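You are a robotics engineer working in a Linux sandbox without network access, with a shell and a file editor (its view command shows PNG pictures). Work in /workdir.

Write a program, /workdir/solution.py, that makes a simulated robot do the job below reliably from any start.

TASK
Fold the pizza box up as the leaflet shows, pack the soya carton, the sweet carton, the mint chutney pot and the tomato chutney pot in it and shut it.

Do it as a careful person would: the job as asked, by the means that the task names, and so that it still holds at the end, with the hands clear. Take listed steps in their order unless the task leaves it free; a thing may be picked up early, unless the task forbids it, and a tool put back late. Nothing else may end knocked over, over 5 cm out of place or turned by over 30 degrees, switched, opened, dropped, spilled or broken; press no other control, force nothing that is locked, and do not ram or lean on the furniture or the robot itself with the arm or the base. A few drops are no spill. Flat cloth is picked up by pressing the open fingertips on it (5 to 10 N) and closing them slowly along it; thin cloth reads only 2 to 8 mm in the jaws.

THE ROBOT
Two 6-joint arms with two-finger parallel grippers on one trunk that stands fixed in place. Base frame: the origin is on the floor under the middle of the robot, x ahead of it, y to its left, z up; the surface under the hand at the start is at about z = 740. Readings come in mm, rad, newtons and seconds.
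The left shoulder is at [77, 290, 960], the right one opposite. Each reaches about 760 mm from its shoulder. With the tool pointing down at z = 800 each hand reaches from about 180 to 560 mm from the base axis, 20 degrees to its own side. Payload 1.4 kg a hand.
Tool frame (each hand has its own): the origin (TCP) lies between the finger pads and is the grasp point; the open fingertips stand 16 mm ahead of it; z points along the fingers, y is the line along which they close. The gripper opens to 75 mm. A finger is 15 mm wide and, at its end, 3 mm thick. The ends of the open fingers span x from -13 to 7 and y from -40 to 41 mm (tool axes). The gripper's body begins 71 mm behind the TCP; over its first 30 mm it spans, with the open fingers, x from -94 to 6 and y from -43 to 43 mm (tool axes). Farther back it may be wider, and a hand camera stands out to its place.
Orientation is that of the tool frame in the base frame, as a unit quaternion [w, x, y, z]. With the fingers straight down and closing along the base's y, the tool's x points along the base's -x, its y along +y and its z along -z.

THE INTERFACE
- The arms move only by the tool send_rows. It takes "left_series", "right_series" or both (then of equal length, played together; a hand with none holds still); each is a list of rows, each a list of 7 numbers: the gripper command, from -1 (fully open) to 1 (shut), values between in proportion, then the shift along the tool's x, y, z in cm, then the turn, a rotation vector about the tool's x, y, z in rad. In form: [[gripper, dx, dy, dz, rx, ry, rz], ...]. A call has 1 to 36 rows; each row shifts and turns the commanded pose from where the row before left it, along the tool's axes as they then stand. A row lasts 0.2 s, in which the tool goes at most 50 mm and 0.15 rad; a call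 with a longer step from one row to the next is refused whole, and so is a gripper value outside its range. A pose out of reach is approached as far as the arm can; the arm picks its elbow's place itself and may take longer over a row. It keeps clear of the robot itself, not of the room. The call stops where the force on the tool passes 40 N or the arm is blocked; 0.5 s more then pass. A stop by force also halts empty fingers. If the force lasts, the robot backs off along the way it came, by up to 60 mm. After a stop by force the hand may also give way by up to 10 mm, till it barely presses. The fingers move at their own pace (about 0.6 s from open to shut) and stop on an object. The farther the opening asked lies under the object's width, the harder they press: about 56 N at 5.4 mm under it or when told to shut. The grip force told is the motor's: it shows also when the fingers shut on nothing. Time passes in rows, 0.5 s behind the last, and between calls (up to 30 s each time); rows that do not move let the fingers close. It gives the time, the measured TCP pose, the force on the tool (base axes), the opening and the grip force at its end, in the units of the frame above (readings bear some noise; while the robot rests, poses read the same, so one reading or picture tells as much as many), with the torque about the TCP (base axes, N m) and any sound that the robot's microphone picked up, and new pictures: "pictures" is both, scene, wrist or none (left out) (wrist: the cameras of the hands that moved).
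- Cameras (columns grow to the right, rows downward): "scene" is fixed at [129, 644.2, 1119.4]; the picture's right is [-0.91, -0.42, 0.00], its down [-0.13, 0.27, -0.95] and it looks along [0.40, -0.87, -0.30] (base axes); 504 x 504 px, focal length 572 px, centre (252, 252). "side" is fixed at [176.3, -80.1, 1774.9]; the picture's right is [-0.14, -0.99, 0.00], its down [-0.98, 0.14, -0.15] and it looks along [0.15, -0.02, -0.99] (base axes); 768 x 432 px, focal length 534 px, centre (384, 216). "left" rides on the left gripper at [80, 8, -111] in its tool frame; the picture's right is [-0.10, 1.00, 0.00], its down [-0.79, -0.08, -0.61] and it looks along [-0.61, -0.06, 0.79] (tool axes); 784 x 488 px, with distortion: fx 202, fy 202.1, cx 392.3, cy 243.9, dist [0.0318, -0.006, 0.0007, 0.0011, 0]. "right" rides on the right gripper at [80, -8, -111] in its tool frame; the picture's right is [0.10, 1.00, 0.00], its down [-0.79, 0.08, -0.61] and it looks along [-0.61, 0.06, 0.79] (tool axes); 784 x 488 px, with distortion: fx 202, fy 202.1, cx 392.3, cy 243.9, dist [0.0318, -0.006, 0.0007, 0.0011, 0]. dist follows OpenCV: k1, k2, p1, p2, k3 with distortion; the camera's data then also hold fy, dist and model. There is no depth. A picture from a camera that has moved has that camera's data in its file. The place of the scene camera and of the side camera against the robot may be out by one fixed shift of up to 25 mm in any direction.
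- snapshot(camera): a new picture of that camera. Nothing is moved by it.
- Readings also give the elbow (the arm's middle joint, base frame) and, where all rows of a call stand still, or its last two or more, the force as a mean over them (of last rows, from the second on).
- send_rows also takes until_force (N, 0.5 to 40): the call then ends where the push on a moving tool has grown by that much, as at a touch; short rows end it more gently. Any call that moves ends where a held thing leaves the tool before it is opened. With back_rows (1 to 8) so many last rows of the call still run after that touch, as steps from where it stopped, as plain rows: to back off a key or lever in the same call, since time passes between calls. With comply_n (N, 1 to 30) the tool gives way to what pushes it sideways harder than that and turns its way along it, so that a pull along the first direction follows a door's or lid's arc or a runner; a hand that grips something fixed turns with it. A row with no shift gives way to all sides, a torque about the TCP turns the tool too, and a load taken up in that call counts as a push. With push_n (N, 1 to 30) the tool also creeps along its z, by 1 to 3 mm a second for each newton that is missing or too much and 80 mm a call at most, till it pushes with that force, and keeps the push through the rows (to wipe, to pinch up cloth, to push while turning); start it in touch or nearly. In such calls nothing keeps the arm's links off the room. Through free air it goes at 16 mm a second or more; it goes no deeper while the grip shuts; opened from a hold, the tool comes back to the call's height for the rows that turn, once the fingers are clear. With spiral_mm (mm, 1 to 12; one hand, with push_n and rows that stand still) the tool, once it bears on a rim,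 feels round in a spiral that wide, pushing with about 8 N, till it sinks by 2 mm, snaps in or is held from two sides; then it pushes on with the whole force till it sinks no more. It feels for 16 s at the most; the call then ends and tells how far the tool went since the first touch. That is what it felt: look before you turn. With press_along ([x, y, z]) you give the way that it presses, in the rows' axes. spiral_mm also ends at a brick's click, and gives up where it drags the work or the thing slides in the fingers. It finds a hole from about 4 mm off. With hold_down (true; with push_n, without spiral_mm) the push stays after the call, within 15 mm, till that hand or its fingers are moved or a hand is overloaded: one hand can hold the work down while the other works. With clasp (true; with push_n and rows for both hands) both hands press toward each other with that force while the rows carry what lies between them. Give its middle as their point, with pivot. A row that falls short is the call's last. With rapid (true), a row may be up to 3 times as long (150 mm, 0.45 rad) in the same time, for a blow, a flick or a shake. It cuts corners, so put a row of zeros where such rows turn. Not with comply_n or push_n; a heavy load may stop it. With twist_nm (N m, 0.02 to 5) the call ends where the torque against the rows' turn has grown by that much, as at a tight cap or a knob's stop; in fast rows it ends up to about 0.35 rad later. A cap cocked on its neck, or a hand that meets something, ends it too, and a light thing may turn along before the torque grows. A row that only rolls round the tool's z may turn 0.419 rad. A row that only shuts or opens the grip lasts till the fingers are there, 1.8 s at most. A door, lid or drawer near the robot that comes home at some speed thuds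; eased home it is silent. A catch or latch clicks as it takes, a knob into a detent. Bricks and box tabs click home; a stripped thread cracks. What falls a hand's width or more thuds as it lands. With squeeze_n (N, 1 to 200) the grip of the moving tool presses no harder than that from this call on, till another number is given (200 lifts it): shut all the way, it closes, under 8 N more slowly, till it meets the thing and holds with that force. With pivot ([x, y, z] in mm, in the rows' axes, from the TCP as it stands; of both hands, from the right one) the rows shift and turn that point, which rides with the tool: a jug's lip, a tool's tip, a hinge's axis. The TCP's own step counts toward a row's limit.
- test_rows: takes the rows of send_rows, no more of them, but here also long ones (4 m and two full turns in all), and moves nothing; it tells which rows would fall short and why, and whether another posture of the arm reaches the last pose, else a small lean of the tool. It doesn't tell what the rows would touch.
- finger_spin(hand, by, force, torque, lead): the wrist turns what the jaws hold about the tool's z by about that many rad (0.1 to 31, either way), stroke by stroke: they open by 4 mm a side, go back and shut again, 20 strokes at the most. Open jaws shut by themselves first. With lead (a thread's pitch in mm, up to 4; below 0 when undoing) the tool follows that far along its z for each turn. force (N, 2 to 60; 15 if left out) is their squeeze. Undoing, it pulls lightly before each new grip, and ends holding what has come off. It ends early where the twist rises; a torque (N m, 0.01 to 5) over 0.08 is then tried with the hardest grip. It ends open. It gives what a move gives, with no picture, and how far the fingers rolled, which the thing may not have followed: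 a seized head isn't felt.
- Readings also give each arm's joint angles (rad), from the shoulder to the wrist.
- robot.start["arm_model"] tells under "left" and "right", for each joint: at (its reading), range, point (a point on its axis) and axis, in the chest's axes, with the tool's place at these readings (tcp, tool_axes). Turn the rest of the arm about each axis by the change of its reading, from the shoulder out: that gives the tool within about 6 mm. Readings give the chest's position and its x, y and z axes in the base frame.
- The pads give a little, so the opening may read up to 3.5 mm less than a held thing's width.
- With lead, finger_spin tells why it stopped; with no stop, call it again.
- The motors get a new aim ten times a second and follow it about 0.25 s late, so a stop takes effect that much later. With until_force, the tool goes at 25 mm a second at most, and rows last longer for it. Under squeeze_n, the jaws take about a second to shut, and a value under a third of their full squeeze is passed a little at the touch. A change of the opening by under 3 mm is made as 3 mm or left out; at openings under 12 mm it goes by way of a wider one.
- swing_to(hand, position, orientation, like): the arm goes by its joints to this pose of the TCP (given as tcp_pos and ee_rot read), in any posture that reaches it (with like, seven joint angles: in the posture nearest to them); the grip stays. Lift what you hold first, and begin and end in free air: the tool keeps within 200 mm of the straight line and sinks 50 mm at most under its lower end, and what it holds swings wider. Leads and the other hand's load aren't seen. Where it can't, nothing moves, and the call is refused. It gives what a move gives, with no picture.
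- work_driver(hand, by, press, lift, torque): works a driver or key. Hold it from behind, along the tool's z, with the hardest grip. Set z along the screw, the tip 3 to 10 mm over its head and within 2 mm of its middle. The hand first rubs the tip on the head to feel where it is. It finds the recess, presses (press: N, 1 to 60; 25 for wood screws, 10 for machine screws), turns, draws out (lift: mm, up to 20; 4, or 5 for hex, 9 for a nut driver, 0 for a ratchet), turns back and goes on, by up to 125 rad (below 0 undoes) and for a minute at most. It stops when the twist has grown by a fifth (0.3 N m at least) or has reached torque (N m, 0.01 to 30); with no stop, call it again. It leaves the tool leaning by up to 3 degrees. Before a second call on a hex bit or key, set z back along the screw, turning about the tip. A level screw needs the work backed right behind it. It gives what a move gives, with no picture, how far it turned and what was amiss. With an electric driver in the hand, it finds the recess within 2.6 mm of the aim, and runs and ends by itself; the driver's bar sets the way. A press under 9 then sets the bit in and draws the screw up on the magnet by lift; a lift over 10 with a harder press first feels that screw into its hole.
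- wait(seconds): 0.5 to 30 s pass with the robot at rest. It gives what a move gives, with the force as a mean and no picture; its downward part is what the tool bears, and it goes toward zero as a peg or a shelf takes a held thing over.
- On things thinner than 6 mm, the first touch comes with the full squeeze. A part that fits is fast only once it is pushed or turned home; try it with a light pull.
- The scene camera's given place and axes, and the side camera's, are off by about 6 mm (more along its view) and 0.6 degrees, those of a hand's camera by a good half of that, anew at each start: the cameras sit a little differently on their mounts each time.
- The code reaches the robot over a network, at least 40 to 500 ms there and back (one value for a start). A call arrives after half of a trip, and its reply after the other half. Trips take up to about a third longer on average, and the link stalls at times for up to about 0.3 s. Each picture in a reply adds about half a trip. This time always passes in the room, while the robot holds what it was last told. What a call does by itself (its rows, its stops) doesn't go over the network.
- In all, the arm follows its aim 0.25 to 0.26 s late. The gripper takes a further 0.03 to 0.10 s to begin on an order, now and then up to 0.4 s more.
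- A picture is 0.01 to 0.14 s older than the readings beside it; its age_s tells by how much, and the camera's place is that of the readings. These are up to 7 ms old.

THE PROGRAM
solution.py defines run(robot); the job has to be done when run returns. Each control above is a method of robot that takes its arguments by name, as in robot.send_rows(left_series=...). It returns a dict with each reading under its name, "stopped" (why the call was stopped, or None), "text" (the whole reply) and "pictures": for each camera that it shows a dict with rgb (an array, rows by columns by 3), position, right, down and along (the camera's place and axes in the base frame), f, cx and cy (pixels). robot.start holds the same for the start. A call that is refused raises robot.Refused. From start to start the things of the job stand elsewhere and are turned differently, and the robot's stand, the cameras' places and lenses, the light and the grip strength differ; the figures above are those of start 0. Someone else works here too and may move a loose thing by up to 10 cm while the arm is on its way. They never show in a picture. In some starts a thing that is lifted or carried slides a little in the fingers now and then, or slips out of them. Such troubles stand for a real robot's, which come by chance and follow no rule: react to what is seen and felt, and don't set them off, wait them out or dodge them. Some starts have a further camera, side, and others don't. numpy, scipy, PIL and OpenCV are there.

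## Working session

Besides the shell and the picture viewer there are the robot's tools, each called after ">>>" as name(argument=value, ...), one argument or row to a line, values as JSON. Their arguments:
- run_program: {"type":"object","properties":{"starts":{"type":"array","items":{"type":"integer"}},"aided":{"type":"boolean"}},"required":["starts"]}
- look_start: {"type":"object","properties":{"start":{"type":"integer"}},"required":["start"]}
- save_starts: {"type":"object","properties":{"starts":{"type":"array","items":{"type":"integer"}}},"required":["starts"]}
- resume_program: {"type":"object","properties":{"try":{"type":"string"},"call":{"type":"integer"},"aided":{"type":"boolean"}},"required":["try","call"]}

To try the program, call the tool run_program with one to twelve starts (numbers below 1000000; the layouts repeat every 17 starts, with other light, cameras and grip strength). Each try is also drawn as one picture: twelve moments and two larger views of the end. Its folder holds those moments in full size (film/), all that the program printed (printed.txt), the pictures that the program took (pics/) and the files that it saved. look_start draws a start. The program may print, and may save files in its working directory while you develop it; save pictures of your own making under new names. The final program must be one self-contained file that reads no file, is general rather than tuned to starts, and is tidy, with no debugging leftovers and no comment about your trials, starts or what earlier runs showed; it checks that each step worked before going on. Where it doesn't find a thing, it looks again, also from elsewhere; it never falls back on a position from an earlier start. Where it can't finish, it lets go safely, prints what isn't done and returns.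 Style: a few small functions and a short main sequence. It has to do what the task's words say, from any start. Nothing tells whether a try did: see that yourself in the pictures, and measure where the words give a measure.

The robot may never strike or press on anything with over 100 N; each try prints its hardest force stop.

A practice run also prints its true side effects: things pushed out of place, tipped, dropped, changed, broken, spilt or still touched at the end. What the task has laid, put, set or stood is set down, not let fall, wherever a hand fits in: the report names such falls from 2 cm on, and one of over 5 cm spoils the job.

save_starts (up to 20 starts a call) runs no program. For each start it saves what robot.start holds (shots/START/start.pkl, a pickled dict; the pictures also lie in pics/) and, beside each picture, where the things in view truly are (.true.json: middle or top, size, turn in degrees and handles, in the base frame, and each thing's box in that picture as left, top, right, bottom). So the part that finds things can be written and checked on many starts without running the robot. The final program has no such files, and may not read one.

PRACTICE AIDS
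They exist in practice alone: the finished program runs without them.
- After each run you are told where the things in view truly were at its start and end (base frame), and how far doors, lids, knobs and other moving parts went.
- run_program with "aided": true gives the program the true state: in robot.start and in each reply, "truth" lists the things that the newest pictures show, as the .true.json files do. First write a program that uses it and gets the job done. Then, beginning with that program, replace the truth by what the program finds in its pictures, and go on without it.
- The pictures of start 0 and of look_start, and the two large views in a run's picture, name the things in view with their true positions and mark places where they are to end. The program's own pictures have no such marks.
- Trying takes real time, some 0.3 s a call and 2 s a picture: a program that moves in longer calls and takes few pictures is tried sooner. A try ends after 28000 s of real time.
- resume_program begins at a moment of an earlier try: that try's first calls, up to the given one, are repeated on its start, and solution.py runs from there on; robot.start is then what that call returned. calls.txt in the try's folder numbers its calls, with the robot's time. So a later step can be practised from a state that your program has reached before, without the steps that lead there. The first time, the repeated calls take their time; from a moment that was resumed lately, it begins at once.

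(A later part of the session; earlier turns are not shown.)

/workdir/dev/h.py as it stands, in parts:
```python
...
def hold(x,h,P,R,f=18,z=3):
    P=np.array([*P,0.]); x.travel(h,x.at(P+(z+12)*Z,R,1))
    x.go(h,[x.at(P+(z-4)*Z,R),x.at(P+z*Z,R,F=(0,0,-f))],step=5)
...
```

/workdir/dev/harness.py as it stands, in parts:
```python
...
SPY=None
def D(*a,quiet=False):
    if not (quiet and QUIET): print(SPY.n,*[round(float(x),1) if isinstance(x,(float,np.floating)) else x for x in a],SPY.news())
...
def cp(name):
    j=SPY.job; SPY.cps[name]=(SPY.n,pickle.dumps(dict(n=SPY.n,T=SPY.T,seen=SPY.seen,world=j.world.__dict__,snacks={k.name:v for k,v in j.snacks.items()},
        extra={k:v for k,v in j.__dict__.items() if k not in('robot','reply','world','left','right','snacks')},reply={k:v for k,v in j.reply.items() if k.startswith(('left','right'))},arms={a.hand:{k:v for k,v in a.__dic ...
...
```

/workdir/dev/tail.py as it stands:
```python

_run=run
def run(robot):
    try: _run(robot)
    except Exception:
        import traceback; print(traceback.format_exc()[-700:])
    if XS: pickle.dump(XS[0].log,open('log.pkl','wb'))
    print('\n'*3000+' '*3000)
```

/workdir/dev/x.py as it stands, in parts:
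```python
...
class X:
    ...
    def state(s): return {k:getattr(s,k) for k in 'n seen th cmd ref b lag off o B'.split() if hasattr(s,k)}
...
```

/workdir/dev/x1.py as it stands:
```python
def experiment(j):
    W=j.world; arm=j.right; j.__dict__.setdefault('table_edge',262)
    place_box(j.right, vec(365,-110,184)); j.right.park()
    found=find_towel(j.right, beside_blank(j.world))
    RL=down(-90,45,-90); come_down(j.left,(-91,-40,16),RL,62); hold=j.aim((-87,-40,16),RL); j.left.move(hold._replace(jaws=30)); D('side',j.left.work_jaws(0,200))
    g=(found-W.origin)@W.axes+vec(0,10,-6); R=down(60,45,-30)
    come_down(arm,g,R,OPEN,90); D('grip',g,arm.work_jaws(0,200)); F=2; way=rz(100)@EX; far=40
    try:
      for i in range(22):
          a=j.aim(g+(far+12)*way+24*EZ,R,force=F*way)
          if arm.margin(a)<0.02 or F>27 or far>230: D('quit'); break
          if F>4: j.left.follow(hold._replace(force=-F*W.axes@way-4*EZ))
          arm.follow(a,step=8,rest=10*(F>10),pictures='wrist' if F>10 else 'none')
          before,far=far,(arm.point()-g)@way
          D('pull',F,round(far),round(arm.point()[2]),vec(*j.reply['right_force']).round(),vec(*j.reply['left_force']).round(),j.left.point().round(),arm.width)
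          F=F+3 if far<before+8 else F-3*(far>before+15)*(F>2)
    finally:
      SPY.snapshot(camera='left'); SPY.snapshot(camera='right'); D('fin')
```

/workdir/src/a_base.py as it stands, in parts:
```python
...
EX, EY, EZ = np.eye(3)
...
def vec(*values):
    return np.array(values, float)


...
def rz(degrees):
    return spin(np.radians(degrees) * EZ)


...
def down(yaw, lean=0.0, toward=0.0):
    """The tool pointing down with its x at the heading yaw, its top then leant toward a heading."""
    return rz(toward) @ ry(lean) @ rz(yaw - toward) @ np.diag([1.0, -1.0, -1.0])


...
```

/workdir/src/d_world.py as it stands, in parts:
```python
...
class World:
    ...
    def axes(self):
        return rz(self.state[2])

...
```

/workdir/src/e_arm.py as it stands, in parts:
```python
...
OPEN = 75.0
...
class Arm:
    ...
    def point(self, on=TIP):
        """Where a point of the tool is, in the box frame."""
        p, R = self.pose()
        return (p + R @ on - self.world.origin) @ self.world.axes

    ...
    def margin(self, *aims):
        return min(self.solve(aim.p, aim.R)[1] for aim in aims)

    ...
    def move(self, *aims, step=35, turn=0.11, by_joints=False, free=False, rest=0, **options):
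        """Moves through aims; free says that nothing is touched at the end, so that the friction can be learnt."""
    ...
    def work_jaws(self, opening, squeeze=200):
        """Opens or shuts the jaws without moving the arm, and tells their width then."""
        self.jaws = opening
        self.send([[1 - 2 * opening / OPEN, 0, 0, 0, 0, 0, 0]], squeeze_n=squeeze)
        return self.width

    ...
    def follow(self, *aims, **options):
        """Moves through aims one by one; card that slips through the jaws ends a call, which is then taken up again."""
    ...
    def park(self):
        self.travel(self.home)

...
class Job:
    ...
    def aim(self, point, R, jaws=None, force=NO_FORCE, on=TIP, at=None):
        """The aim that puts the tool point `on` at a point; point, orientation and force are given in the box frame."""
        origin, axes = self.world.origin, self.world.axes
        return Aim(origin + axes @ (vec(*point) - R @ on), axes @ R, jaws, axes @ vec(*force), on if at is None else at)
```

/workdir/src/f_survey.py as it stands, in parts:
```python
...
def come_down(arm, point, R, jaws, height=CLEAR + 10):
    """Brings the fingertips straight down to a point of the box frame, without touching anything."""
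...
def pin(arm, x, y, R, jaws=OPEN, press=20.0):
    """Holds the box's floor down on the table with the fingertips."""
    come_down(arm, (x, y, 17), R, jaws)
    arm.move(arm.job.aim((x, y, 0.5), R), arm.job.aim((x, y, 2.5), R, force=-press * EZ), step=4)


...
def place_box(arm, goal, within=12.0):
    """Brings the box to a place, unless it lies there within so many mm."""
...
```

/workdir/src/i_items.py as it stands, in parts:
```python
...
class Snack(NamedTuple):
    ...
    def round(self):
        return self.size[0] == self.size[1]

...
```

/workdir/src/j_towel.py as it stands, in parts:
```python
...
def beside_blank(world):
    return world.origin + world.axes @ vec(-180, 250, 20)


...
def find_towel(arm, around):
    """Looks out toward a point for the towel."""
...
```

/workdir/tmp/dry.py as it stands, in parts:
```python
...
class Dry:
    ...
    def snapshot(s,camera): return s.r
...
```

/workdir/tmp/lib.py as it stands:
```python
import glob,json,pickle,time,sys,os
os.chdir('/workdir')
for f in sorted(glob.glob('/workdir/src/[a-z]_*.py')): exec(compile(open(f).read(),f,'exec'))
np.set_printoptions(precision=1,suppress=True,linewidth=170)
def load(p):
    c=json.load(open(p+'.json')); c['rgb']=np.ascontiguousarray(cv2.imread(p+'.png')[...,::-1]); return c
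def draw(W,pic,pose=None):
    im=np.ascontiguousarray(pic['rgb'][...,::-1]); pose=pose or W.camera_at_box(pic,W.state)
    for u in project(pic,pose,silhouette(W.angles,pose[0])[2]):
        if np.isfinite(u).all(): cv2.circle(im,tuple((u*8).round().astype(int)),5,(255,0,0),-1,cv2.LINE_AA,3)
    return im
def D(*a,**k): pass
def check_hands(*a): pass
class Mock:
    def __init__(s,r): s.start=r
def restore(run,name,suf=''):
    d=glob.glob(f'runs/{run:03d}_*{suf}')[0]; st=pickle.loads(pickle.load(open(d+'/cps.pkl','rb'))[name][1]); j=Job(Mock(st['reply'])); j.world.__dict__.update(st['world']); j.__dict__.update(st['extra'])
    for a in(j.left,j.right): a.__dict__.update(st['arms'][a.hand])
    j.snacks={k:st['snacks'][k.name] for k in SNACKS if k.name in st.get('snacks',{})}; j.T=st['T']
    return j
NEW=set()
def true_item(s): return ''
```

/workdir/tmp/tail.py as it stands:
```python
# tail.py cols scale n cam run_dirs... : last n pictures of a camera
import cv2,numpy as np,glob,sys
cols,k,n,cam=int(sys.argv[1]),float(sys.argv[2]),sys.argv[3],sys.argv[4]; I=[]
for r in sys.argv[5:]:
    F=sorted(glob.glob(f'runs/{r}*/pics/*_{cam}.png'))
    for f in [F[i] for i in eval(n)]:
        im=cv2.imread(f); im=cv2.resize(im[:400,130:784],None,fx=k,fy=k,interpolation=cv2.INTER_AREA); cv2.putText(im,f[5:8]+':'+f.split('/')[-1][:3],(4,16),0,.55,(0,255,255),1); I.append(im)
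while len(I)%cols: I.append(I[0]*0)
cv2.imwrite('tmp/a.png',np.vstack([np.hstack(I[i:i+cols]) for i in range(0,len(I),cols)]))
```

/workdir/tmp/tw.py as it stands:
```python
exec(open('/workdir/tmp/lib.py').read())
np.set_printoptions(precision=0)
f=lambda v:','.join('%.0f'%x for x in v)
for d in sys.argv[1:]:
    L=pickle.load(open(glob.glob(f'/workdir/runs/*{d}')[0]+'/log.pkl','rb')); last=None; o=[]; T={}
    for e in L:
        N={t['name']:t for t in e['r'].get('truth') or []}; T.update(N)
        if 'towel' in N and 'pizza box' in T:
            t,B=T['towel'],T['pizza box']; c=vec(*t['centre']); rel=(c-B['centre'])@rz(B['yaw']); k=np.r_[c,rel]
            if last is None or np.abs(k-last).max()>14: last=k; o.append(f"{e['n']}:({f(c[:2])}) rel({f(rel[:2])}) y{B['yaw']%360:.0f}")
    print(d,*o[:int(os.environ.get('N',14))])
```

View /workdir/tmp/a.png

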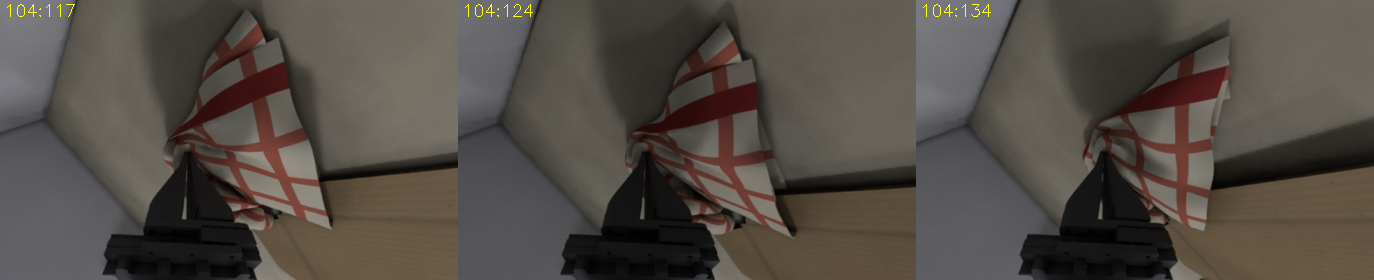

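```bash
cd /workdir && ls runs/105_start8/pics | tail -20 | grep png | tr '\n' ' '; python3 tmp/tail.py 3 0.7 "[1,2,-1]" right 105
```

```text
266_right.png 268_right.png 300_right.png 302_right.png 304_right.png 306_right.png 308_right.png 310_left.png 311_right.png 
```

View /workdir/tmp/a.png

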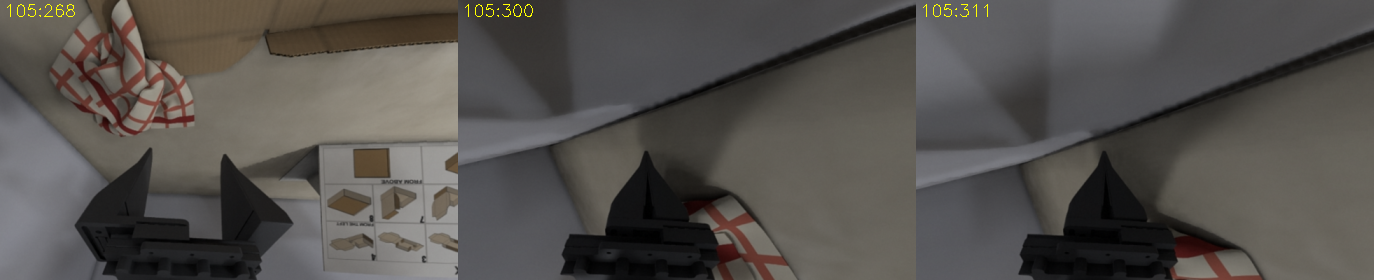

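```bash
cd /workdir && python3 - <<'EOF'
s=open('dev/x1.py').read()
s=s.replace("vec(365,-110,184)","vec(375,-70,184)").replace("+vec(0,10,-6); R=down(60,45,-30)","+vec(10,10,-16); R=down(-40,42,-40)").replace("far>230","far>190 or arm.width<.5").replace("rz(100)","rz(105)").replace("-F*W.axes@way","-0.75*F*W.axes@way")
open('dev/x1.py','w').write(s)
EOF
./mk x1 84:s2:8 84:s2:14
```

```text
084_start8 210
084_start14 248
```

>>> resume_program(
  try="084_start8",
  call=210,
  aided=true,
)

```text
start 8: the program ran to its end; ended at 556 s after 52 calls; force stops 0; side effects: checked towel was pushed out of place; snack box left side is still touched; picture: runs/106_start8/film.png
truly, at the start (base frame, mm): pizza box middle [426.0, -42.0, 742.0], turned -135.0 degrees; soya carton middle [509.0, 363.0, 764.0], turned -18.0 degrees; pizza box inside top [427.0, -44.0, 743.0], turned -135.0 degrees; sweet carton middle [534.0, 438.0, 760.0], turned -18.0 degrees; mint chutney pot middle [461.0, 218.0, 763.0], turned -19.0 degrees; tomato chutney pot middle [484.0, 289.0, 763.0], turned -18.0 degrees; pizza box right front ear middle [264.0, -39.0, 742.0], turned to 0.0 degrees (shut 90.0, open 0.0); pizza box front wall middle [343.0, 40.0, 742.0], turned to 0.0 degrees (shut 90.0, open 0.0); pizza box wall top middle [323.0, 60.0, 742.0], turned to 0.0 degrees (shut 90.0, open 0.0); pizza box inner wall middle [303.0, 80.0, 742.0], turned to 0.0 degrees (shut 90.0, open 0.0); pizza box right side middle [347.0, -122.0, 741.0], turned to 0.0 degrees (shut 90.0, open 0.0); pizza box left front ear middle [421.0, 119.0, 742.0], turned to 0.0 degrees (shut 90.0, open 0.0); pizza box left side middle [504.0, 37.0, 742.0], turned to -0.0 degrees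 (shut 90.0, open 0.0); pizza box right back ear middle [429.0, -203.0, 742.0], turned to 0.1 degrees (shut 90.0, open 0.0); snack board middle [497.0, 327.0, 744.0], turned -18.0 degrees; pizza box back wall middle [508.0, -125.0, 742.0], turned to 0.1 degrees (shut 90.0, open 0.0)
truly, at the end (base frame, mm): pizza box middle [376.0, -44.0, 742.0], turned -170.0 degrees; soya carton middle [509.0, 363.0, 764.0], turned -18.0 degrees; pizza box inside top [377.0, -46.0, 743.0], turned -170.0 degrees; sweet carton middle [534.0, 438.0, 760.0], turned -18.0 degrees; mint chutney pot middle [461.0, 218.0, 763.0], turned -19.0 degrees; tomato chutney pot middle [484.0, 289.0, 763.0], turned -18.0 degrees; pizza box left side middle [463.0, -29.0, 767.0], turned to 85.9 degrees (shut 90.0, open 0.0); pizza box left front ear middle [443.0, 87.0, 766.0], turned to -0.9 degrees (shut 90.0, open 0.0); pizza box front wall middle [356.0, 71.0, 742.0], turned to 0.9 degrees (shut 90.0, open 0.0); pizza box wall top middle [351.0, 99.0, 742.0], turned to -0.0 degrees (shut 90.0, open 0.0); pizza box inner wall middle [346.0, 127.0, 743.0], turned to 0.0 degrees (shut 90.0, open 0.0); pizza box left back ear middle [484.0, -143.0, 766.0], turned to -0.9 degrees (shut 90.0, open 0.0); pizza box right side middle [286.0, -60.0, 766.0], turned to 77.7 degrees (shut 90.0, open 0.0); pizza box back wall middle [396.0, -159.0, 742.0], turned to 0.1 degrees (shut 90.0, open 0.0); pizza box right front ear middle [265.0, 56.0, 766.0], turned to -0.9 degrees (shut 90.0, open 0.0); towel middle [562.0, -438.0, 752.0], its own corners [[687.0, -510.0, 747.0], [483.0, -507.0, 741.0], [484.0, -474.0, 745.0], [699.0, -387.0, 741.0]], 39% lying open
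truly, parts that move: pizza box right front ear turns from 90 (shut) to 0 (open) degrees: 0 at the start, -0.9 to 0 on the way, -0.9 at the end; pizza box front wall turns from 90 (shut) to 0 (open) degrees: 0 at the start, 0 to 1.1 on the way, 0.9 at the end; pizza box wall top turns from 90 (shut) to 0 (open) degrees: 0 at the start, 0 to 0 on the way, -0 at the end; pizza box inner wall turns from 90 (shut) to 0 (open) degrees: 0 at the start, 0 to 0 on the way, 0 at the end; pizza box right side turns from 90 (shut) to 0 (open) degrees: 0 at the start, 0 to 78.2 on the way, 77.7 at the end; pizza box left front ear turns from 90 (shut) to 0 (open) degrees: 0 at the start, -0.9 to 0 on the way, -0.9 at the end; pizza box left side turns from 90 (shut) to 0 (open) degrees: -0 at the start, -0 to 90.4 on the way, 85.9 at the end; pizza box right back ear turns from 90 (shut) to 0 (open) degrees: 0.1 at the start, -0.9 to 0.1 on the way, -0.9 at the end
```

```bash
cd /workdir && for r in 106_start8; do grep -v '^\s*$' runs/$r/printed.txt | cut -c1-130; done; python3 tmp/tail.py 3 0.7 "[1,2,-1]" right 106
```

```text
224 look 226/226 [372.4 -72.1 184.7]  box(384,-69,1,186,0)
226 towel [ 545.2 -420.5  760. ] 3319 [559.0, -409.0, 758.0] 
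232 side 2.0  side-=90
242 grip [-133.8  371.4    4. ] 6.1 
243 pull 2 44 12 [0. 2. 0.] [ 3. -2. -1.] [-91. -35.  21.] 5.2  box(389,-73,3,187,1)
245 pull 5 50 12 [-4.  5.  1.] [ 2. -3.  2.] [-93. -39.  20.] 5.2  box(388,-71,1,188,0)
247 pull 8 60 14 [-8.  7.  1.] [ 5. -6.  4.] [-92. -40.  19.] 5.5  flap=-1
249 pull 8 64 12 [-9. 10.  2.] [ 4. -8.  2.] [-92. -40.  19.] 5.5  box(390,-74,1,190,0)
251 pull 11 71 13 [-6. 11.  0.] [ 3. -8.  4.] [-93. -39.  19.] 5.5 
253 pull 14 77 13 [-7. 14.  1.] [  6. -12.   2.] [-93. -39.  20.] 5.8  flap=-2 box(391,-77,1,192,0)
255 pull 17 82 12 [-10.  17.   1.] [  6. -14.  -0.] [-94. -38.  21.] 6.1 
  ## stopped 257 row 4 (right hand): the held thing left the tool; the commanded pose is now the
262 fin  front=1 side-=86 box(376,-44,1,190,0)
EXC Stopped('the right hand fell short') ['experiment:1902', 'follow:721', 'move:689']
262 end t=556 
```

```bash
cd /workdir && python3 tmp/tail.py 2 1 "[1,-3,-2,-1]" right 106
```

```text
(no output)
```

View /workdir/tmp/a.png

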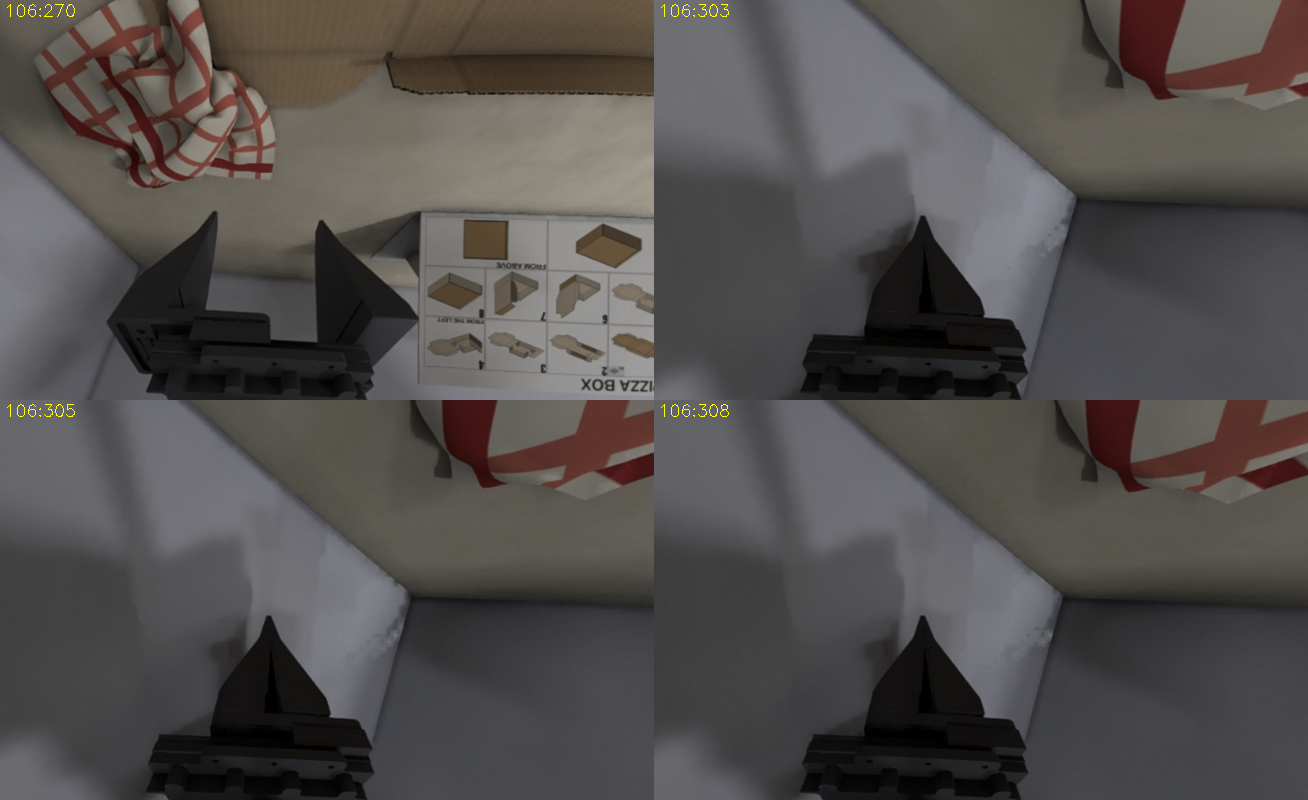

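```bash
cd /workdir && python3 tmp/tw.py 106_start8; python3 -c "
import cv2
im=cv2.imread('runs/106_start8/film.png'); print(im.shape); h=im.shape[0]; cv2.imwrite('tmp/a.png',im[int(h*0.55):])"
```

```text
106_start8 225:(559,-409) rel(-139,356) y186 243:(564,-445) rel(-128,391) y187 247:(568,-458) rel(-116,409) y189 253:(579,-470) rel(-102,423) y192 257:(566,-445) rel(-112,418) y190
(1000, 1280, 3)
```

View /workdir/tmp/a.png

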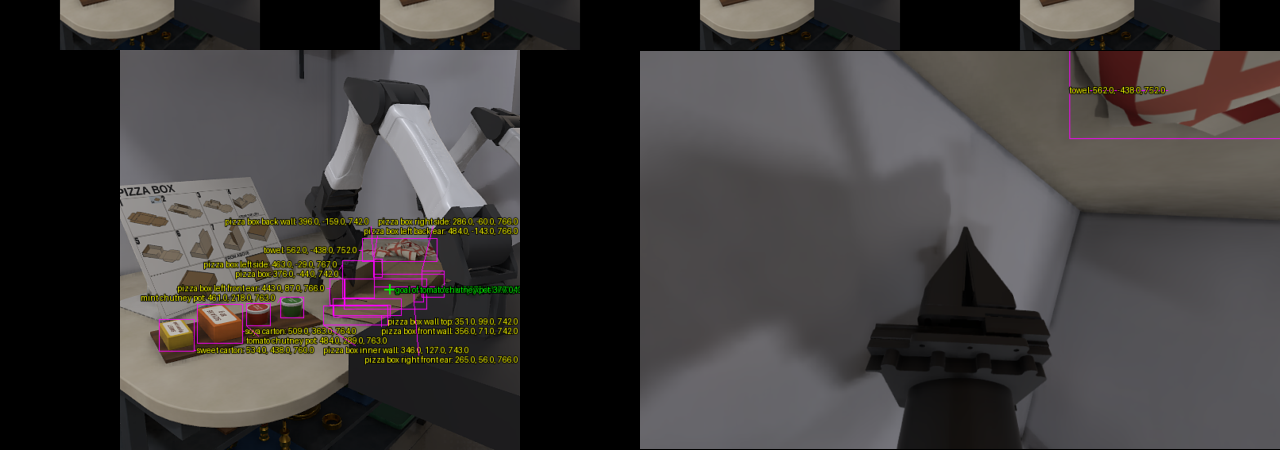

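```bash
cd /workdir && cat > dev/x1.py <<'EOF'
def experiment(j):
    W=j.world; arm=j.right; j.__dict__.setdefault('table_edge',262)
    place_box(j.right, vec(375,-70,184)); j.right.park()
    found=find_towel(j.right, beside_blank(j.world))
    RL=down(-90,45,-90); come_down(j.left,(-91,-40,16),RL,62); hold=j.aim((-87,-40,16),RL); j.left.move(hold._replace(jaws=30)); D('side',j.left.work_jaws(0,200))
    j.left.follow(hold._replace(force=-15*EZ))
    g=(found-W.origin)@W.axes+vec(10,10,-16); R=down(-20,42,-20); N=vec(-70,350,0) if g[1]>330 else vec(-115,g[1],0)
    come_down(arm,g,R,OPEN,90); D('grip',g,arm.work_jaws(0,200)); far=70; cp('g')
    try:
      for h in [105,70,35,0,-35,0,50,100,140,175,210,245,280,245,200,150,100,50,10,-20,30,90,150,200,250]:
        way=rz(h)@EX
        for i in range(6):
          p=N+(far+25)*way+35*EZ; a=j.aim(p,R,force=2*way)
          if arm.margin(a)<0.02 or p[1]>510: break
          arm.follow(a,step=20)
          before,far=far,(arm.point()-N)@way
          if far<before+10: break
        D(h,round(far),arm.point().round(),vec(*j.reply['right_force']).round(),arm.width)
        if far>260 or arm.width<.5: break
    finally:
      SPY.snapshot(camera='left'); SPY.snapshot(camera='right'); D('fin')
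EOF
./mk x1 84:s2:8 84:s2:14
```

```text
084_start8 210
084_start14 248
```

>>> resume_program(
  try="084_start8",
  call=210,
  aided=true,
)

```text
start 8: the program ran to its end; ended at 554 s after 53 calls; force stops 0; side effects: checked towel was pushed out of place; snack box left side is still touched; checked towel is still touched; picture: runs/107_start8/film.png
truly, at the start (base frame, mm): pizza box middle [426.0, -42.0, 742.0], turned -135.0 degrees; soya carton middle [509.0, 363.0, 764.0], turned -18.0 degrees; pizza box inside top [427.0, -44.0, 743.0], turned -135.0 degrees; sweet carton middle [534.0, 438.0, 760.0], turned -18.0 degrees; mint chutney pot middle [461.0, 218.0, 763.0], turned -19.0 degrees; tomato chutney pot middle [484.0, 289.0, 763.0], turned -18.0 degrees; pizza box right front ear middle [264.0, -39.0, 742.0], turned to 0.0 degrees (shut 90.0, open 0.0); pizza box front wall middle [343.0, 40.0, 742.0], turned to 0.0 degrees (shut 90.0, open 0.0); pizza box wall top middle [323.0, 60.0, 742.0], turned to 0.0 degrees (shut 90.0, open 0.0); pizza box inner wall middle [303.0, 80.0, 742.0], turned to 0.0 degrees (shut 90.0, open 0.0); pizza box right side middle [347.0, -122.0, 741.0], turned to 0.0 degrees (shut 90.0, open 0.0); pizza box left front ear middle [421.0, 119.0, 742.0], turned to 0.0 degrees (shut 90.0, open 0.0); pizza box left side middle [504.0, 37.0, 742.0], turned to -0.0 degrees (shut 90.0, open 0.0); pizza box right back ear middle [429.0, -203.0, 742.0], turned to 0.1 degrees (shut 90.0, open 0.0); snack board middle [497.0, 327.0, 744.0], turned -18.0 degrees; pizza box back wall middle [508.0, -125.0, 742.0], turned to 0.1 degrees (shut 90.0, open 0.0)
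truly, at the end (base frame, mm): pizza box middle [370.0, -86.0, 744.0], turned -177.0 degrees; soya carton middle [509.0, 363.0, 764.0], turned -18.0 degrees; pizza box inside top [370.0, -87.0, 746.0], turned -177.0 degrees; sweet carton middle [534.0, 438.0, 760.0], turned -18.0 degrees; mint chutney pot middle [461.0, 218.0, 763.0], turned -19.0 degrees; tomato chutney pot middle [484.0, 289.0, 763.0], turned -18.0 degrees; towel middle [520.0, -438.0, 756.0], its own corners [[654.0, -383.0, 742.0], [499.0, -438.0, 741.0], [475.0, -468.0, 755.0], [487.0, -380.0, 754.0]], 19% lying open; pizza box left side middle [455.0, -80.0, 769.0], turned to 91.5 degrees (shut 90.0, open 0.0); pizza box left front ear middle [449.0, 37.0, 766.0], turned to -0.9 degrees (shut 90.0, open 0.0); pizza box front wall middle [363.0, 31.0, 741.0], turned to 1.7 degrees (shut 90.0, open 0.0); pizza box lid flap middle [387.0, -420.0, 748.0], turned to 4.7 degrees (shut 90.0, open 0.0); pizza box wall top middle [362.0, 59.0, 742.0], turned to -0.0 degrees (shut 90.0, open 0.0); pizza box inner wall middle [360.0, 87.0, 742.0], turned to 0.0 degrees (shut 90.0, open 0.0); pizza box left lid wing middle [483.0, -311.0, 746.0], turned to -0.2 degrees (shut 90.0, open 0.0); pizza box left back ear middle [462.0, -196.0, 773.0], turned to -0.8 degrees (shut 90.0, open 0.0); pizza box right side middle [278.0, -90.0, 769.0], turned to 77.5 degrees (shut 90.0, open 0.0)
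truly, parts that move: pizza box right front ear turns from 90 (shut) to 0 (open) degrees: 0 at the start, -0.9 to 0 on the way, -0.9 at the end; pizza box front wall turns from 90 (shut) to 0 (open) degrees: 0 at the start, 0 to 1.9 on the way, 1.7 at the end; pizza box wall top turns from 90 (shut) to 0 (open) degrees: 0 at the start, 0 to 0 on the way, -0 at the end; pizza box inner wall turns from 90 (shut) to 0 (open) degrees: 0 at the start, 0 to 0 on the way, 0 at the end; pizza box right side turns from 90 (shut) to 0 (open) degrees: 0 at the start, 0 to 78.2 on the way, 77.5 at the end; pizza box left front ear turns from 90 (shut) to 0 (open) degrees: 0 at the start, -0.9 to 0 on the way, -0.9 at the end; pizza box left side turns from 90 (shut) to 0 (open) degrees: -0 at the start, -0 to 95.2 on the way, 91.5 at the end; pizza box right back ear turns from 90 (shut) to 0 (open) degrees: 0.1 at the start, -0.9 to 0.1 on the way, -0.9 at the end
```

```bash
cd /workdir && for r in 107_start8; do grep -v '^\s*$' runs/$r/printed.txt | cut -c1-130 | tr -s ' ' | sed 's/\. / /g;s/\.\]/]/g'; done; python3 tmp/tail.py 1 1 "[-1]" right 107
```

```text
221 look 229/228 [372.2 -72.4 184.8] box(383,-70,1,186,0)
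223 towel [ 548.4 -417.4 760 ] 3159 [560.0, -410.0, 757.0] 
228 side 2.0 side-=90
239 grip [-136.8 368.6 4 ] 4.9 
240 105 77 [-90 424 24] [ 1 5 -3] 5.2 back=2
241 70 85 [-34 427 28] [ 5 4 -3] 5.2 side-=91 box(373,-69,1,182,0)
245 35 140 [ 58 411 28] [ 6 6 -2] 5.2 lid=2 flap=-1 box(357,-67,1,175,0)
246 0 135 [ 65 367 63] [ 3 -3 -1] 4.9 lid=7 flap=1
247 -35 122 [ 43 299 59] [-3 -8 5] 5.5 lid=0 flap=48 box(359,-56,0,176,0)
248 0 132 [ 62 356 43] [ 2 2 -0] 4.9 flap=17
249 50 126 [ 36 426 18] [ 0 10 3] 5.2 side-=89 flap=6 box(350,-72,1,178,0)
250 100 97 [-79 447 12] [-9 11 6] 5.2 flap=4 box(366,-88,1,188,0)
251 140 101 [-144 419 16] [-4 2 2] 4.9 side-=88 flap=9
252 175 111 [-180 360 21] [-6 -0 2] 4.9 flap=12 box(371,-87,1,190,0)
254 210 140 [-192 282 27] [-6 -3 2] 4.9 front=1 side-=92 lid=3 w-=0 box(375,-84,7,191,4)
255 245 144 [-145 226 46] [ 4 -6 0] 5.2 front=2 side-=95 lid=12 w-=-3 box(377,-76,13,189,8)
256 280 137 [-71 211 66] [ 7 -8 3] 5.2 front=1 side-=88 back=-0 lid=27 box(369,-66,0,184,0)
257 245 134 [-126 228 31] [-2 -5 2] 4.9 side-=92 lid=10 box(372,-67,6,186,4)
258 200 143 [-202 295 21] [-9 0 1] 4.9 side-=93 flap=11 w-=-1 box(378,-71,8,189,5)
259 150 128 [-198 383 10] [-10 10 4] 5.2 side-=88 flap=5 w-=-0 box(385,-75,1,193,0)
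263 fin front=2 side-=92 box(370,-86,3,183,2)
EXC Stopped('the right hand fell short') ['experiment:1904', 'follow:721', 'move:689']
263 end t=554 
```

View /workdir/tmp/a.png

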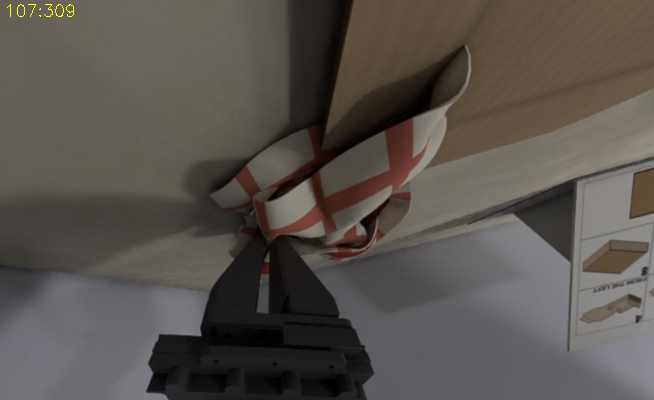

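```bash
cd /workdir && cat > dev/x1.py <<'EOF'
def experiment(j):
    W=j.world; arm=j.right; j.__dict__.setdefault('table_edge',262)
    place_box(j.right, vec(345,45,180)); j.right.park()
    found=find_towel(j.right, beside_blank(j.world)); g=(found-W.origin)@W.axes; cp('g')
    flap=g[1]>310; N,P=(vec(-68,350,0),(-5,342)) if flap else (vec(-124,305,0),(-110,235))
    g=g+vec(-15,10,-14); R=down(-20,28,-20)
    come_down(arm,g,R,OPEN,90); D('grip',g,arm.work_jaws(0,200)); R=down(60,25,60); way=vec(-.25,.3,.92)
    arm.follow(j.aim(N+vec(-60,70,60),R),step=15)
    RL=down(-80,47,-70); pin(j.left,*P,RL,0,24); far=60; F=0
    try:
      for i in range(16):
          a=j.aim(N+(far+25)*way,R,force=F*way)
          if arm.margin(a)<0.02 or F>22 or far>290 or arm.width<.5: D('quit'); break
          arm.follow(a,step=10,pictures='wrist' if F>4 else 'none')
          before,far=far,(arm.point()-N)@way
          D('pull',F,round(far),vec(*j.reply['right_force']).round(),vec(*j.reply['left_force']).round(),j.left.point().round(),arm.width)
          F=F+3 if far<before+12 else F
    finally:
      SPY.snapshot(camera='left'); SPY.snapshot(camera='right'); D('fin')
EOF
./mk x1 84:s5:8 84:s5:14; python3 - <<'EOF'
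exec(open('/workdir/tmp/lib.py').read())
j=restore(84,'s5','start8'); W=j.world; W.state[:3]=345,45,180
for P in ((-5,342),(-110,235)): print([j.left.margin(j.aim((*P,z),down(-80,47,-70))) for z in (0,72,110)])
for N in (vec(-68,350,0),vec(-124,305,0)): print([j.right.margin(j.aim(N+f*vec(-.25,.3,.92),down(60,25,60))) for f in (60,140,250)])
EOF
```

```text
084_start8 385
084_start14 411
[np.float64(0.20552593332021274), np.float64(0.1832241614253504), np.float64(0.14398923504859037)]
[np.float64(0.3898833988322019), np.float64(0.36425666819951213), np.float64(0.3213633287626919)]
[np.float64(0.9105796338919014), np.float64(0.6469011993604112), np.float64(0.13821355113955902)]
[np.float64(0.8552920427504519), np.float64(0.5498930780617396), np.float64(-0.004207420934358108)]
```

>>> resume_program(
  try="084_start8",
  call=385,
  aided=true,
)

```text
start 8: the program ran to its end; ended at 894 s after 42 calls; force stops 0; side effects: checked towel was pushed out of place; snack box lid is still touched; snack box right dust is still touched; snack box right back ear is still touched; checked towel is still touched; picture: runs/108_start8/film.png
truly, at the start (base frame, mm): pizza box middle [426.0, -42.0, 742.0], turned -135.0 degrees; soya carton middle [509.0, 363.0, 764.0], turned -18.0 degrees; pizza box inside top [427.0, -44.0, 743.0], turned -135.0 degrees; sweet carton middle [534.0, 438.0, 760.0], turned -18.0 degrees; mint chutney pot middle [461.0, 218.0, 763.0], turned -19.0 degrees; tomato chutney pot middle [484.0, 289.0, 763.0], turned -18.0 degrees; pizza box right front ear middle [264.0, -39.0, 742.0], turned to 0.0 degrees (shut 90.0, open 0.0); pizza box front wall middle [343.0, 40.0, 742.0], turned to 0.0 degrees (shut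 90.0, open 0.0); pizza box wall top middle [323.0, 60.0, 742.0], turned to 0.0 degrees (shut 90.0, open 0.0); pizza box inner wall middle [303.0, 80.0, 742.0], turned to 0.0 degrees (shut 90.0, open 0.0); pizza box right side middle [347.0, -122.0, 741.0], turned to 0.0 degrees (shut 90.0, open 0.0); pizza box left front ear middle [421.0, 119.0, 742.0], turned to 0.0 degrees (shut 90.0, open 0.0); pizza box left side middle [504.0, 37.0, 742.0], turned to -0.0 degrees (shut 90.0, open 0.0); pizza box right back ear middle [429.0, -203.0, 742.0], turned to 0.1 degrees (shut 90.0, open 0.0); snack board middle [497.0, 327.0, 744.0], turned -18.0 degrees; pizza box back wall middle [508.0, -125.0, 742.0], turned to 0.1 degrees (shut 90.0, open 0.0)
truly, at the end (base frame, mm): pizza box middle [356.0, -46.0, 808.0], turned -172.0 degrees; soya carton middle [509.0, 363.0, 764.0], turned -18.0 degrees; sweet carton middle [534.0, 438.0, 760.0], turned -18.0 degrees; mint chutney pot middle [461.0, 218.0, 763.0], turned -19.0 degrees; tomato chutney pot middle [484.0, 289.0, 763.0], turned -18.0 degrees; pizza box right lid wing middle [321.0, -286.0, 743.0], turned to 50.1 degrees (shut 90.0, open 0.0); towel middle [492.0, -379.0, 934.0], its own corners [[520.0, -315.0, 928.0], [507.0, -381.0, 839.0], [532.0, -423.0, 926.0], [492.0, -339.0, 865.0]], 10% lying open; pizza box lid middle [391.0, -271.0, 806.0], turned to -0.6 degrees (shut 90.0, open 0.0); pizza box lid flap middle [407.0, -377.0, 806.0], turned to 9.1 degrees (shut 90.0, open 0.0); pizza box back wall middle [373.0, -161.0, 808.0], turned to -1.1 degrees (shut 90.0, open 0.0); pizza box right back ear middle [312.0, -141.0, 779.0], turned to 90.3 degrees (shut 90.0, open 0.0); pizza box left lid wing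 middle [456.0, -265.0, 885.0], turned to 1.1 degrees (shut 90.0, open 0.0); pizza box left back ear middle [386.0, -132.0, 869.0], turned to 86.7 degrees (shut 90.0, open 0.0); pizza box right side middle [282.0, -57.0, 757.0], turned to 89.2 degrees (shut 90.0, open 0.0); pizza box left side middle [391.0, -41.0, 891.0], turned to 89.9 degrees (shut 90.0, open 0.0); pizza box right front ear middle [287.0, 33.0, 779.0], turned to 89.6 degrees (shut 90.0, open 0.0)
truly, parts that move: pizza box right front ear turns from 90 (shut) to 0 (open) degrees: 0 at the start, -0.9 to 156.4 on the way, 89.6 at the end; pizza box front wall turns from 90 (shut) to 0 (open) degrees: 0 at the start, 0 to 90.8 on the way, 89.4 at the end; pizza box wall top turns from 90 (shut) to 0 (open) degrees: 0 at the start, 0 to 98.1 on the way, 89.4 at the end; pizza box inner wall turns from 90 (shut) to 0 (open) degrees: 0 at the start, 0 to 107.9 on the way, 89.8 at the end; pizza box right side turns from 90 (shut) to 0 (open) degrees: 0 at the start, 0 to 90.2 on the way, 89.2 at the end; pizza box left front ear turns from 90 (shut) to 0 (open) degrees: 0 at the start, -0.9 to 172 on the way, 89.6 at the end; pizza box left side turns from 90 (shut) to 0 (open) degrees: -0 at the start, -0 to 91.6 on the way, 89.9 at the end; pizza box right back ear turns from 90 (shut) to 0 (open) degrees: 0.1 at the start, -0.9 to 159.7 on the way, 90.3 at the end
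```

```bash
cd /workdir && cat > pt <<'EOF'
#!/bin/bash
for r in "$@"; do grep -v '^\s*$' runs/${r}_*/printed.txt | cut -c1-${W:-130} | tr -s ' ' | sed 's/\. / /g;s/\.\]/]/g;s/\[ /[/g;s/ \]/]/g'; done
EOF
chmod +x pt; ./pt 108; python3 tmp/tail.py 2 1 "[1,-1]" right 108
```

```text
396 look 244/244 [342.3 40.9 180.8] side-=90 box(351,44,0,182,0)
398 towel [498.9 -323.4 760] 2836 [503.0, -321.0, 754.0] 
404 grip [-166.3 376.6 6] 6.4 
417 pull 0 85 [3 -1 -1] [1 0 22] [-6 348 12] 4.1 lid=0 flap=4 box(367,-30,1,179,0)
418 pull 0 107 [0 1 -3] [-0 1 20] [-6 348 12] 4.1 
419 pull 0 127 [-3 2 -3] [1 0 22] [-6 348 12] 4.1 flap=6
420 pull 0 138 [-4 2 -5] [-1 0 21] [-6 348 12] 4.1 flap=12
421 pull 3 147 [-6 3 -8] [0 -0 20] [-6 348 12] 4.1 flap=19
422 pull 6 158 [-6 3 -11] [1 1 21] [-6 348 12] 4.1 flap=26 box(364,-29,1,180,0)
423 pull 9 176 [-4 3 -10] [-2 1 22] [2 354 16] 4.1 be+=87 w+=6 be-=87 box(375,-41,9,184,6)
424 pull 9 218 [-1 2 -4] [-2 -1 23] [17 359 12] 4.1 be+=94 back=-1 w+=30 flap=11 box(374,-43,44,189,30)
425 pull 9 251 [-7 4 -8] [-4 -1 22] [17 359 12] 4.1 be+=90 w+=50 flap=9 box(356,-46,67,188,50)
425 quit 
427 fin 
427 end t=894 
```

View /workdir/tmp/a.png

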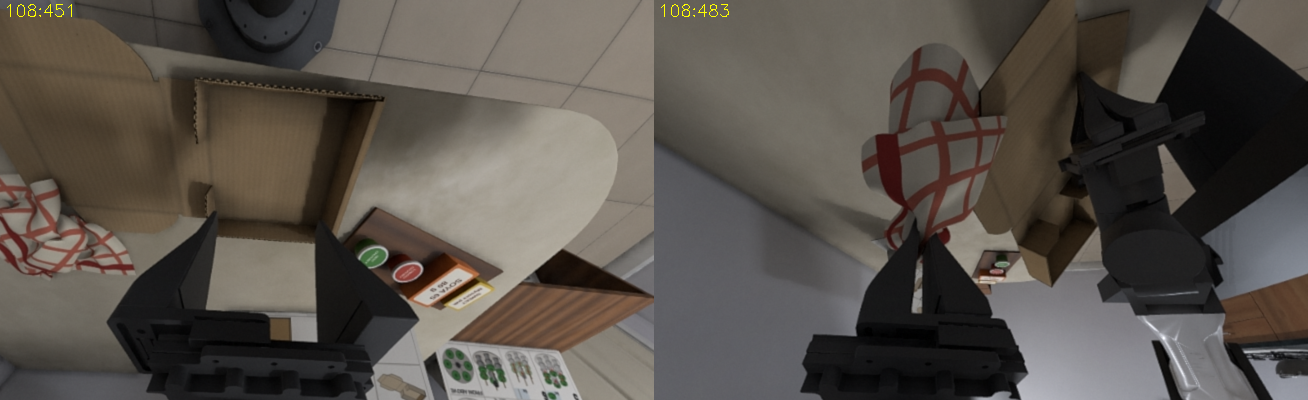

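```bash
cd /workdir && python3 - <<'EOF'
s=open('dev/x1.py').read()
a=s.index("    g=g+vec(-15"); b=s.index("    try:")
s=s[:a]+"""    g=g+vec(-5,15,-14); R=down(90,25,90); way=vec(-.15,.25,.95)
    RL=down(-80,47,-70); pin(j.left,*P,RL,0,25); far=60; F=0
    come_down(arm,g,R,OPEN,90); D('grip',g,arm.work_jaws(0,200))
    arm.follow(j.aim(N+vec(-50,50,70),R),step=15); far=100
"""+s[b:]
s=s.replace("(-5,342)","(-28,334)").replace("far>290","far>200")
open('dev/x1.py','w').write(s)
EOF
./mk x1 84:s5:8 84:s5:14
```

```text
084_start8 385
084_start14 411
```

>>> resume_program(
  try="084_start8",
  call=385,
  aided=true,
)

```text
start 8: the program ran to its end; ended at 855 s after 17 calls; force stops 0; side effects: checked towel was pushed out of place; picture: runs/109_start8/film.png
truly, at the start (base frame, mm): pizza box middle [426.0, -42.0, 742.0], turned -135.0 degrees; soya carton middle [509.0, 363.0, 764.0], turned -18.0 degrees; pizza box inside top [427.0, -44.0, 743.0], turned -135.0 degrees; sweet carton middle [534.0, 438.0, 760.0], turned -18.0 degrees; mint chutney pot middle [461.0, 218.0, 763.0], turned -19.0 degrees; tomato chutney pot middle [484.0, 289.0, 763.0], turned -18.0 degrees; pizza box right front ear middle [264.0, -39.0, 742.0], turned to 0.0 degrees (shut 90.0, open 0.0); pizza box front wall middle [343.0, 40.0, 742.0], turned to 0.0 degrees (shut 90.0, open 0.0); pizza box wall top middle [323.0, 60.0, 742.0], turned to 0.0 degrees (shut 90.0, open 0.0); pizza box inner wall middle [303.0, 80.0, 742.0], turned to 0.0 degrees (shut 90.0, open 0.0); pizza box right side middle [347.0, -122.0, 741.0], turned to 0.0 degrees (shut 90.0, open 0.0); pizza box left front ear middle [421.0, 119.0, 742.0], turned to 0.0 degrees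 (shut 90.0, open 0.0); pizza box left side middle [504.0, 37.0, 742.0], turned to -0.0 degrees (shut 90.0, open 0.0); pizza box right back ear middle [429.0, -203.0, 742.0], turned to 0.1 degrees (shut 90.0, open 0.0); snack board middle [497.0, 327.0, 744.0], turned -18.0 degrees; pizza box back wall middle [508.0, -125.0, 742.0], turned to 0.1 degrees (shut 90.0, open 0.0)
truly, at the end (base frame, mm): pizza box middle [353.0, 40.0, 742.0], turned -178.0 degrees; soya carton middle [509.0, 363.0, 764.0], turned -18.0 degrees; pizza box inside top [353.0, 38.0, 743.0], turned -178.0 degrees; sweet carton middle [534.0, 438.0, 760.0], turned -18.0 degrees; mint chutney pot middle [461.0, 218.0, 763.0], turned -19.0 degrees; tomato chutney pot middle [484.0, 289.0, 763.0], turned -18.0 degrees; pizza box left lid wing middle [461.0, -189.0, 743.0], turned to 1.1 degrees (shut 90.0, open 0.0); towel middle [504.0, -316.0, 754.0], its own corners [[625.0, -372.0, 742.0], [476.0, -433.0, 741.0], [459.0, -397.0, 742.0], [589.0, -191.0, 741.0]], 37% lying open; pizza box left back ear middle [414.0, -48.0, 766.0], turned to 87.4 degrees (shut 90.0, open 0.0); pizza box lid middle [359.0, -189.0, 742.0], turned to 0.5 degrees (shut 90.0, open 0.0); pizza box back wall middle [356.0, -77.0, 742.0], turned to 0.0 degrees (shut 90.0, open 0.0); pizza box lid flap middle [362.0, -296.0, 743.0], turned to 0.3 degrees (shut 90.0, open 0.0); pizza box left side middle [439.0, 42.0, 767.0], turned to 90.6 degrees (shut 90.0, open 0.0); pizza box right back ear middle [296.0, -54.0, 767.0], turned to 82.3 degrees (shut 90.0, open 0.0); pizza box right lid wing middle [258.0, -195.0, 742.0], turned to -0.2 degrees (shut 90.0, open 0.0); pizza box left front ear middle [407.0, 129.0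, 766.0], turned to 89.6 degrees (shut 90.0, open 0.0)
truly, parts that move: pizza box right front ear turns from 90 (shut) to 0 (open) degrees: 0 at the start, 0 to 89.6 on the way, 89.6 at the end; pizza box front wall turns from 90 (shut) to 0 (open) degrees: 0 at the start, 0 to 89.4 on the way, 89.4 at the end; pizza box wall top turns from 90 (shut) to 0 (open) degrees: 0 at the start, 0 to 89.4 on the way, 89.3 at the end; pizza box inner wall turns from 90 (shut) to 0 (open) degrees: 0 at the start, 0 to 89.8 on the way, 89.8 at the end; pizza box right side turns from 90 (shut) to 0 (open) degrees: 0 at the start, 0 to 89.2 on the way, 89.2 at the end; pizza box left front ear turns from 90 (shut) to 0 (open) degrees: 0 at the start, 0 to 89.6 on the way, 89.6 at the end; pizza box left side turns from 90 (shut) to 0 (open) degrees: -0 at the start, -0 to 90.6 on the way, 90.6 at the end; pizza box right back ear turns from 90 (shut) to 0 (open) degrees: 0.1 at the start, 0.1 to 82.4 on the way, 82.3 at the end
```

```bash
cd /workdir && ./pt 109; python3 tmp/tail.py 2 1 "[2,-1]" right 109
```

```text
398 look 238/234 [344.1 37.7 180.2] side-=91 box(353,40,1,182,0)
400 towel [497.7 -322.8 760] 3145 [504.0, -316.0, 754.0] 
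 ## hands 3 left [489.2 -118.5 901.1]
 ## hands 1 left [467.1 -162.8 893.5]
 ## hands 1 left [440.2 -205.3 885.7]
 ## hands 2 left [408.7 -245.6 877.9]
 ## hands 0 left [372.7 -283.1 870]
 ## hands 4 left [371.2 -284.8 846.4]
 ## 401 left hand out of reach, approached as far as the arm can : row 21 (row 21: the arm would meet the other arm; short by 20.
EXC Stuck('the robot refused a move: it found no way there; nothing moved') ['experiment:1896', 'pin:858', 'come_down:850', 'trave
401 end t=855 near0
```

View /workdir/tmp/a.png

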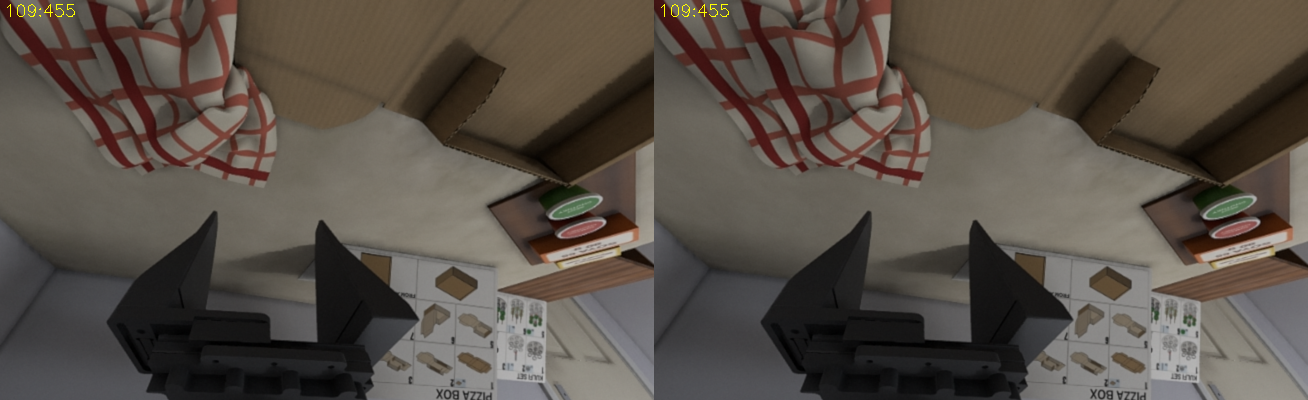

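```bash
cd /workdir && sed -i "s/    RL=down(-80,47,-70); pin/    arm.park(); RL=down(-80,47,-70); pin/; s/vec(-68,350,0)/vec(-80,332,0)/; s/(-28,334)/(-35,332)/" dev/x1.py && ./mk x1 84:s5:8 84:s5:14
```

```text
084_start8 385
084_start14 411
```

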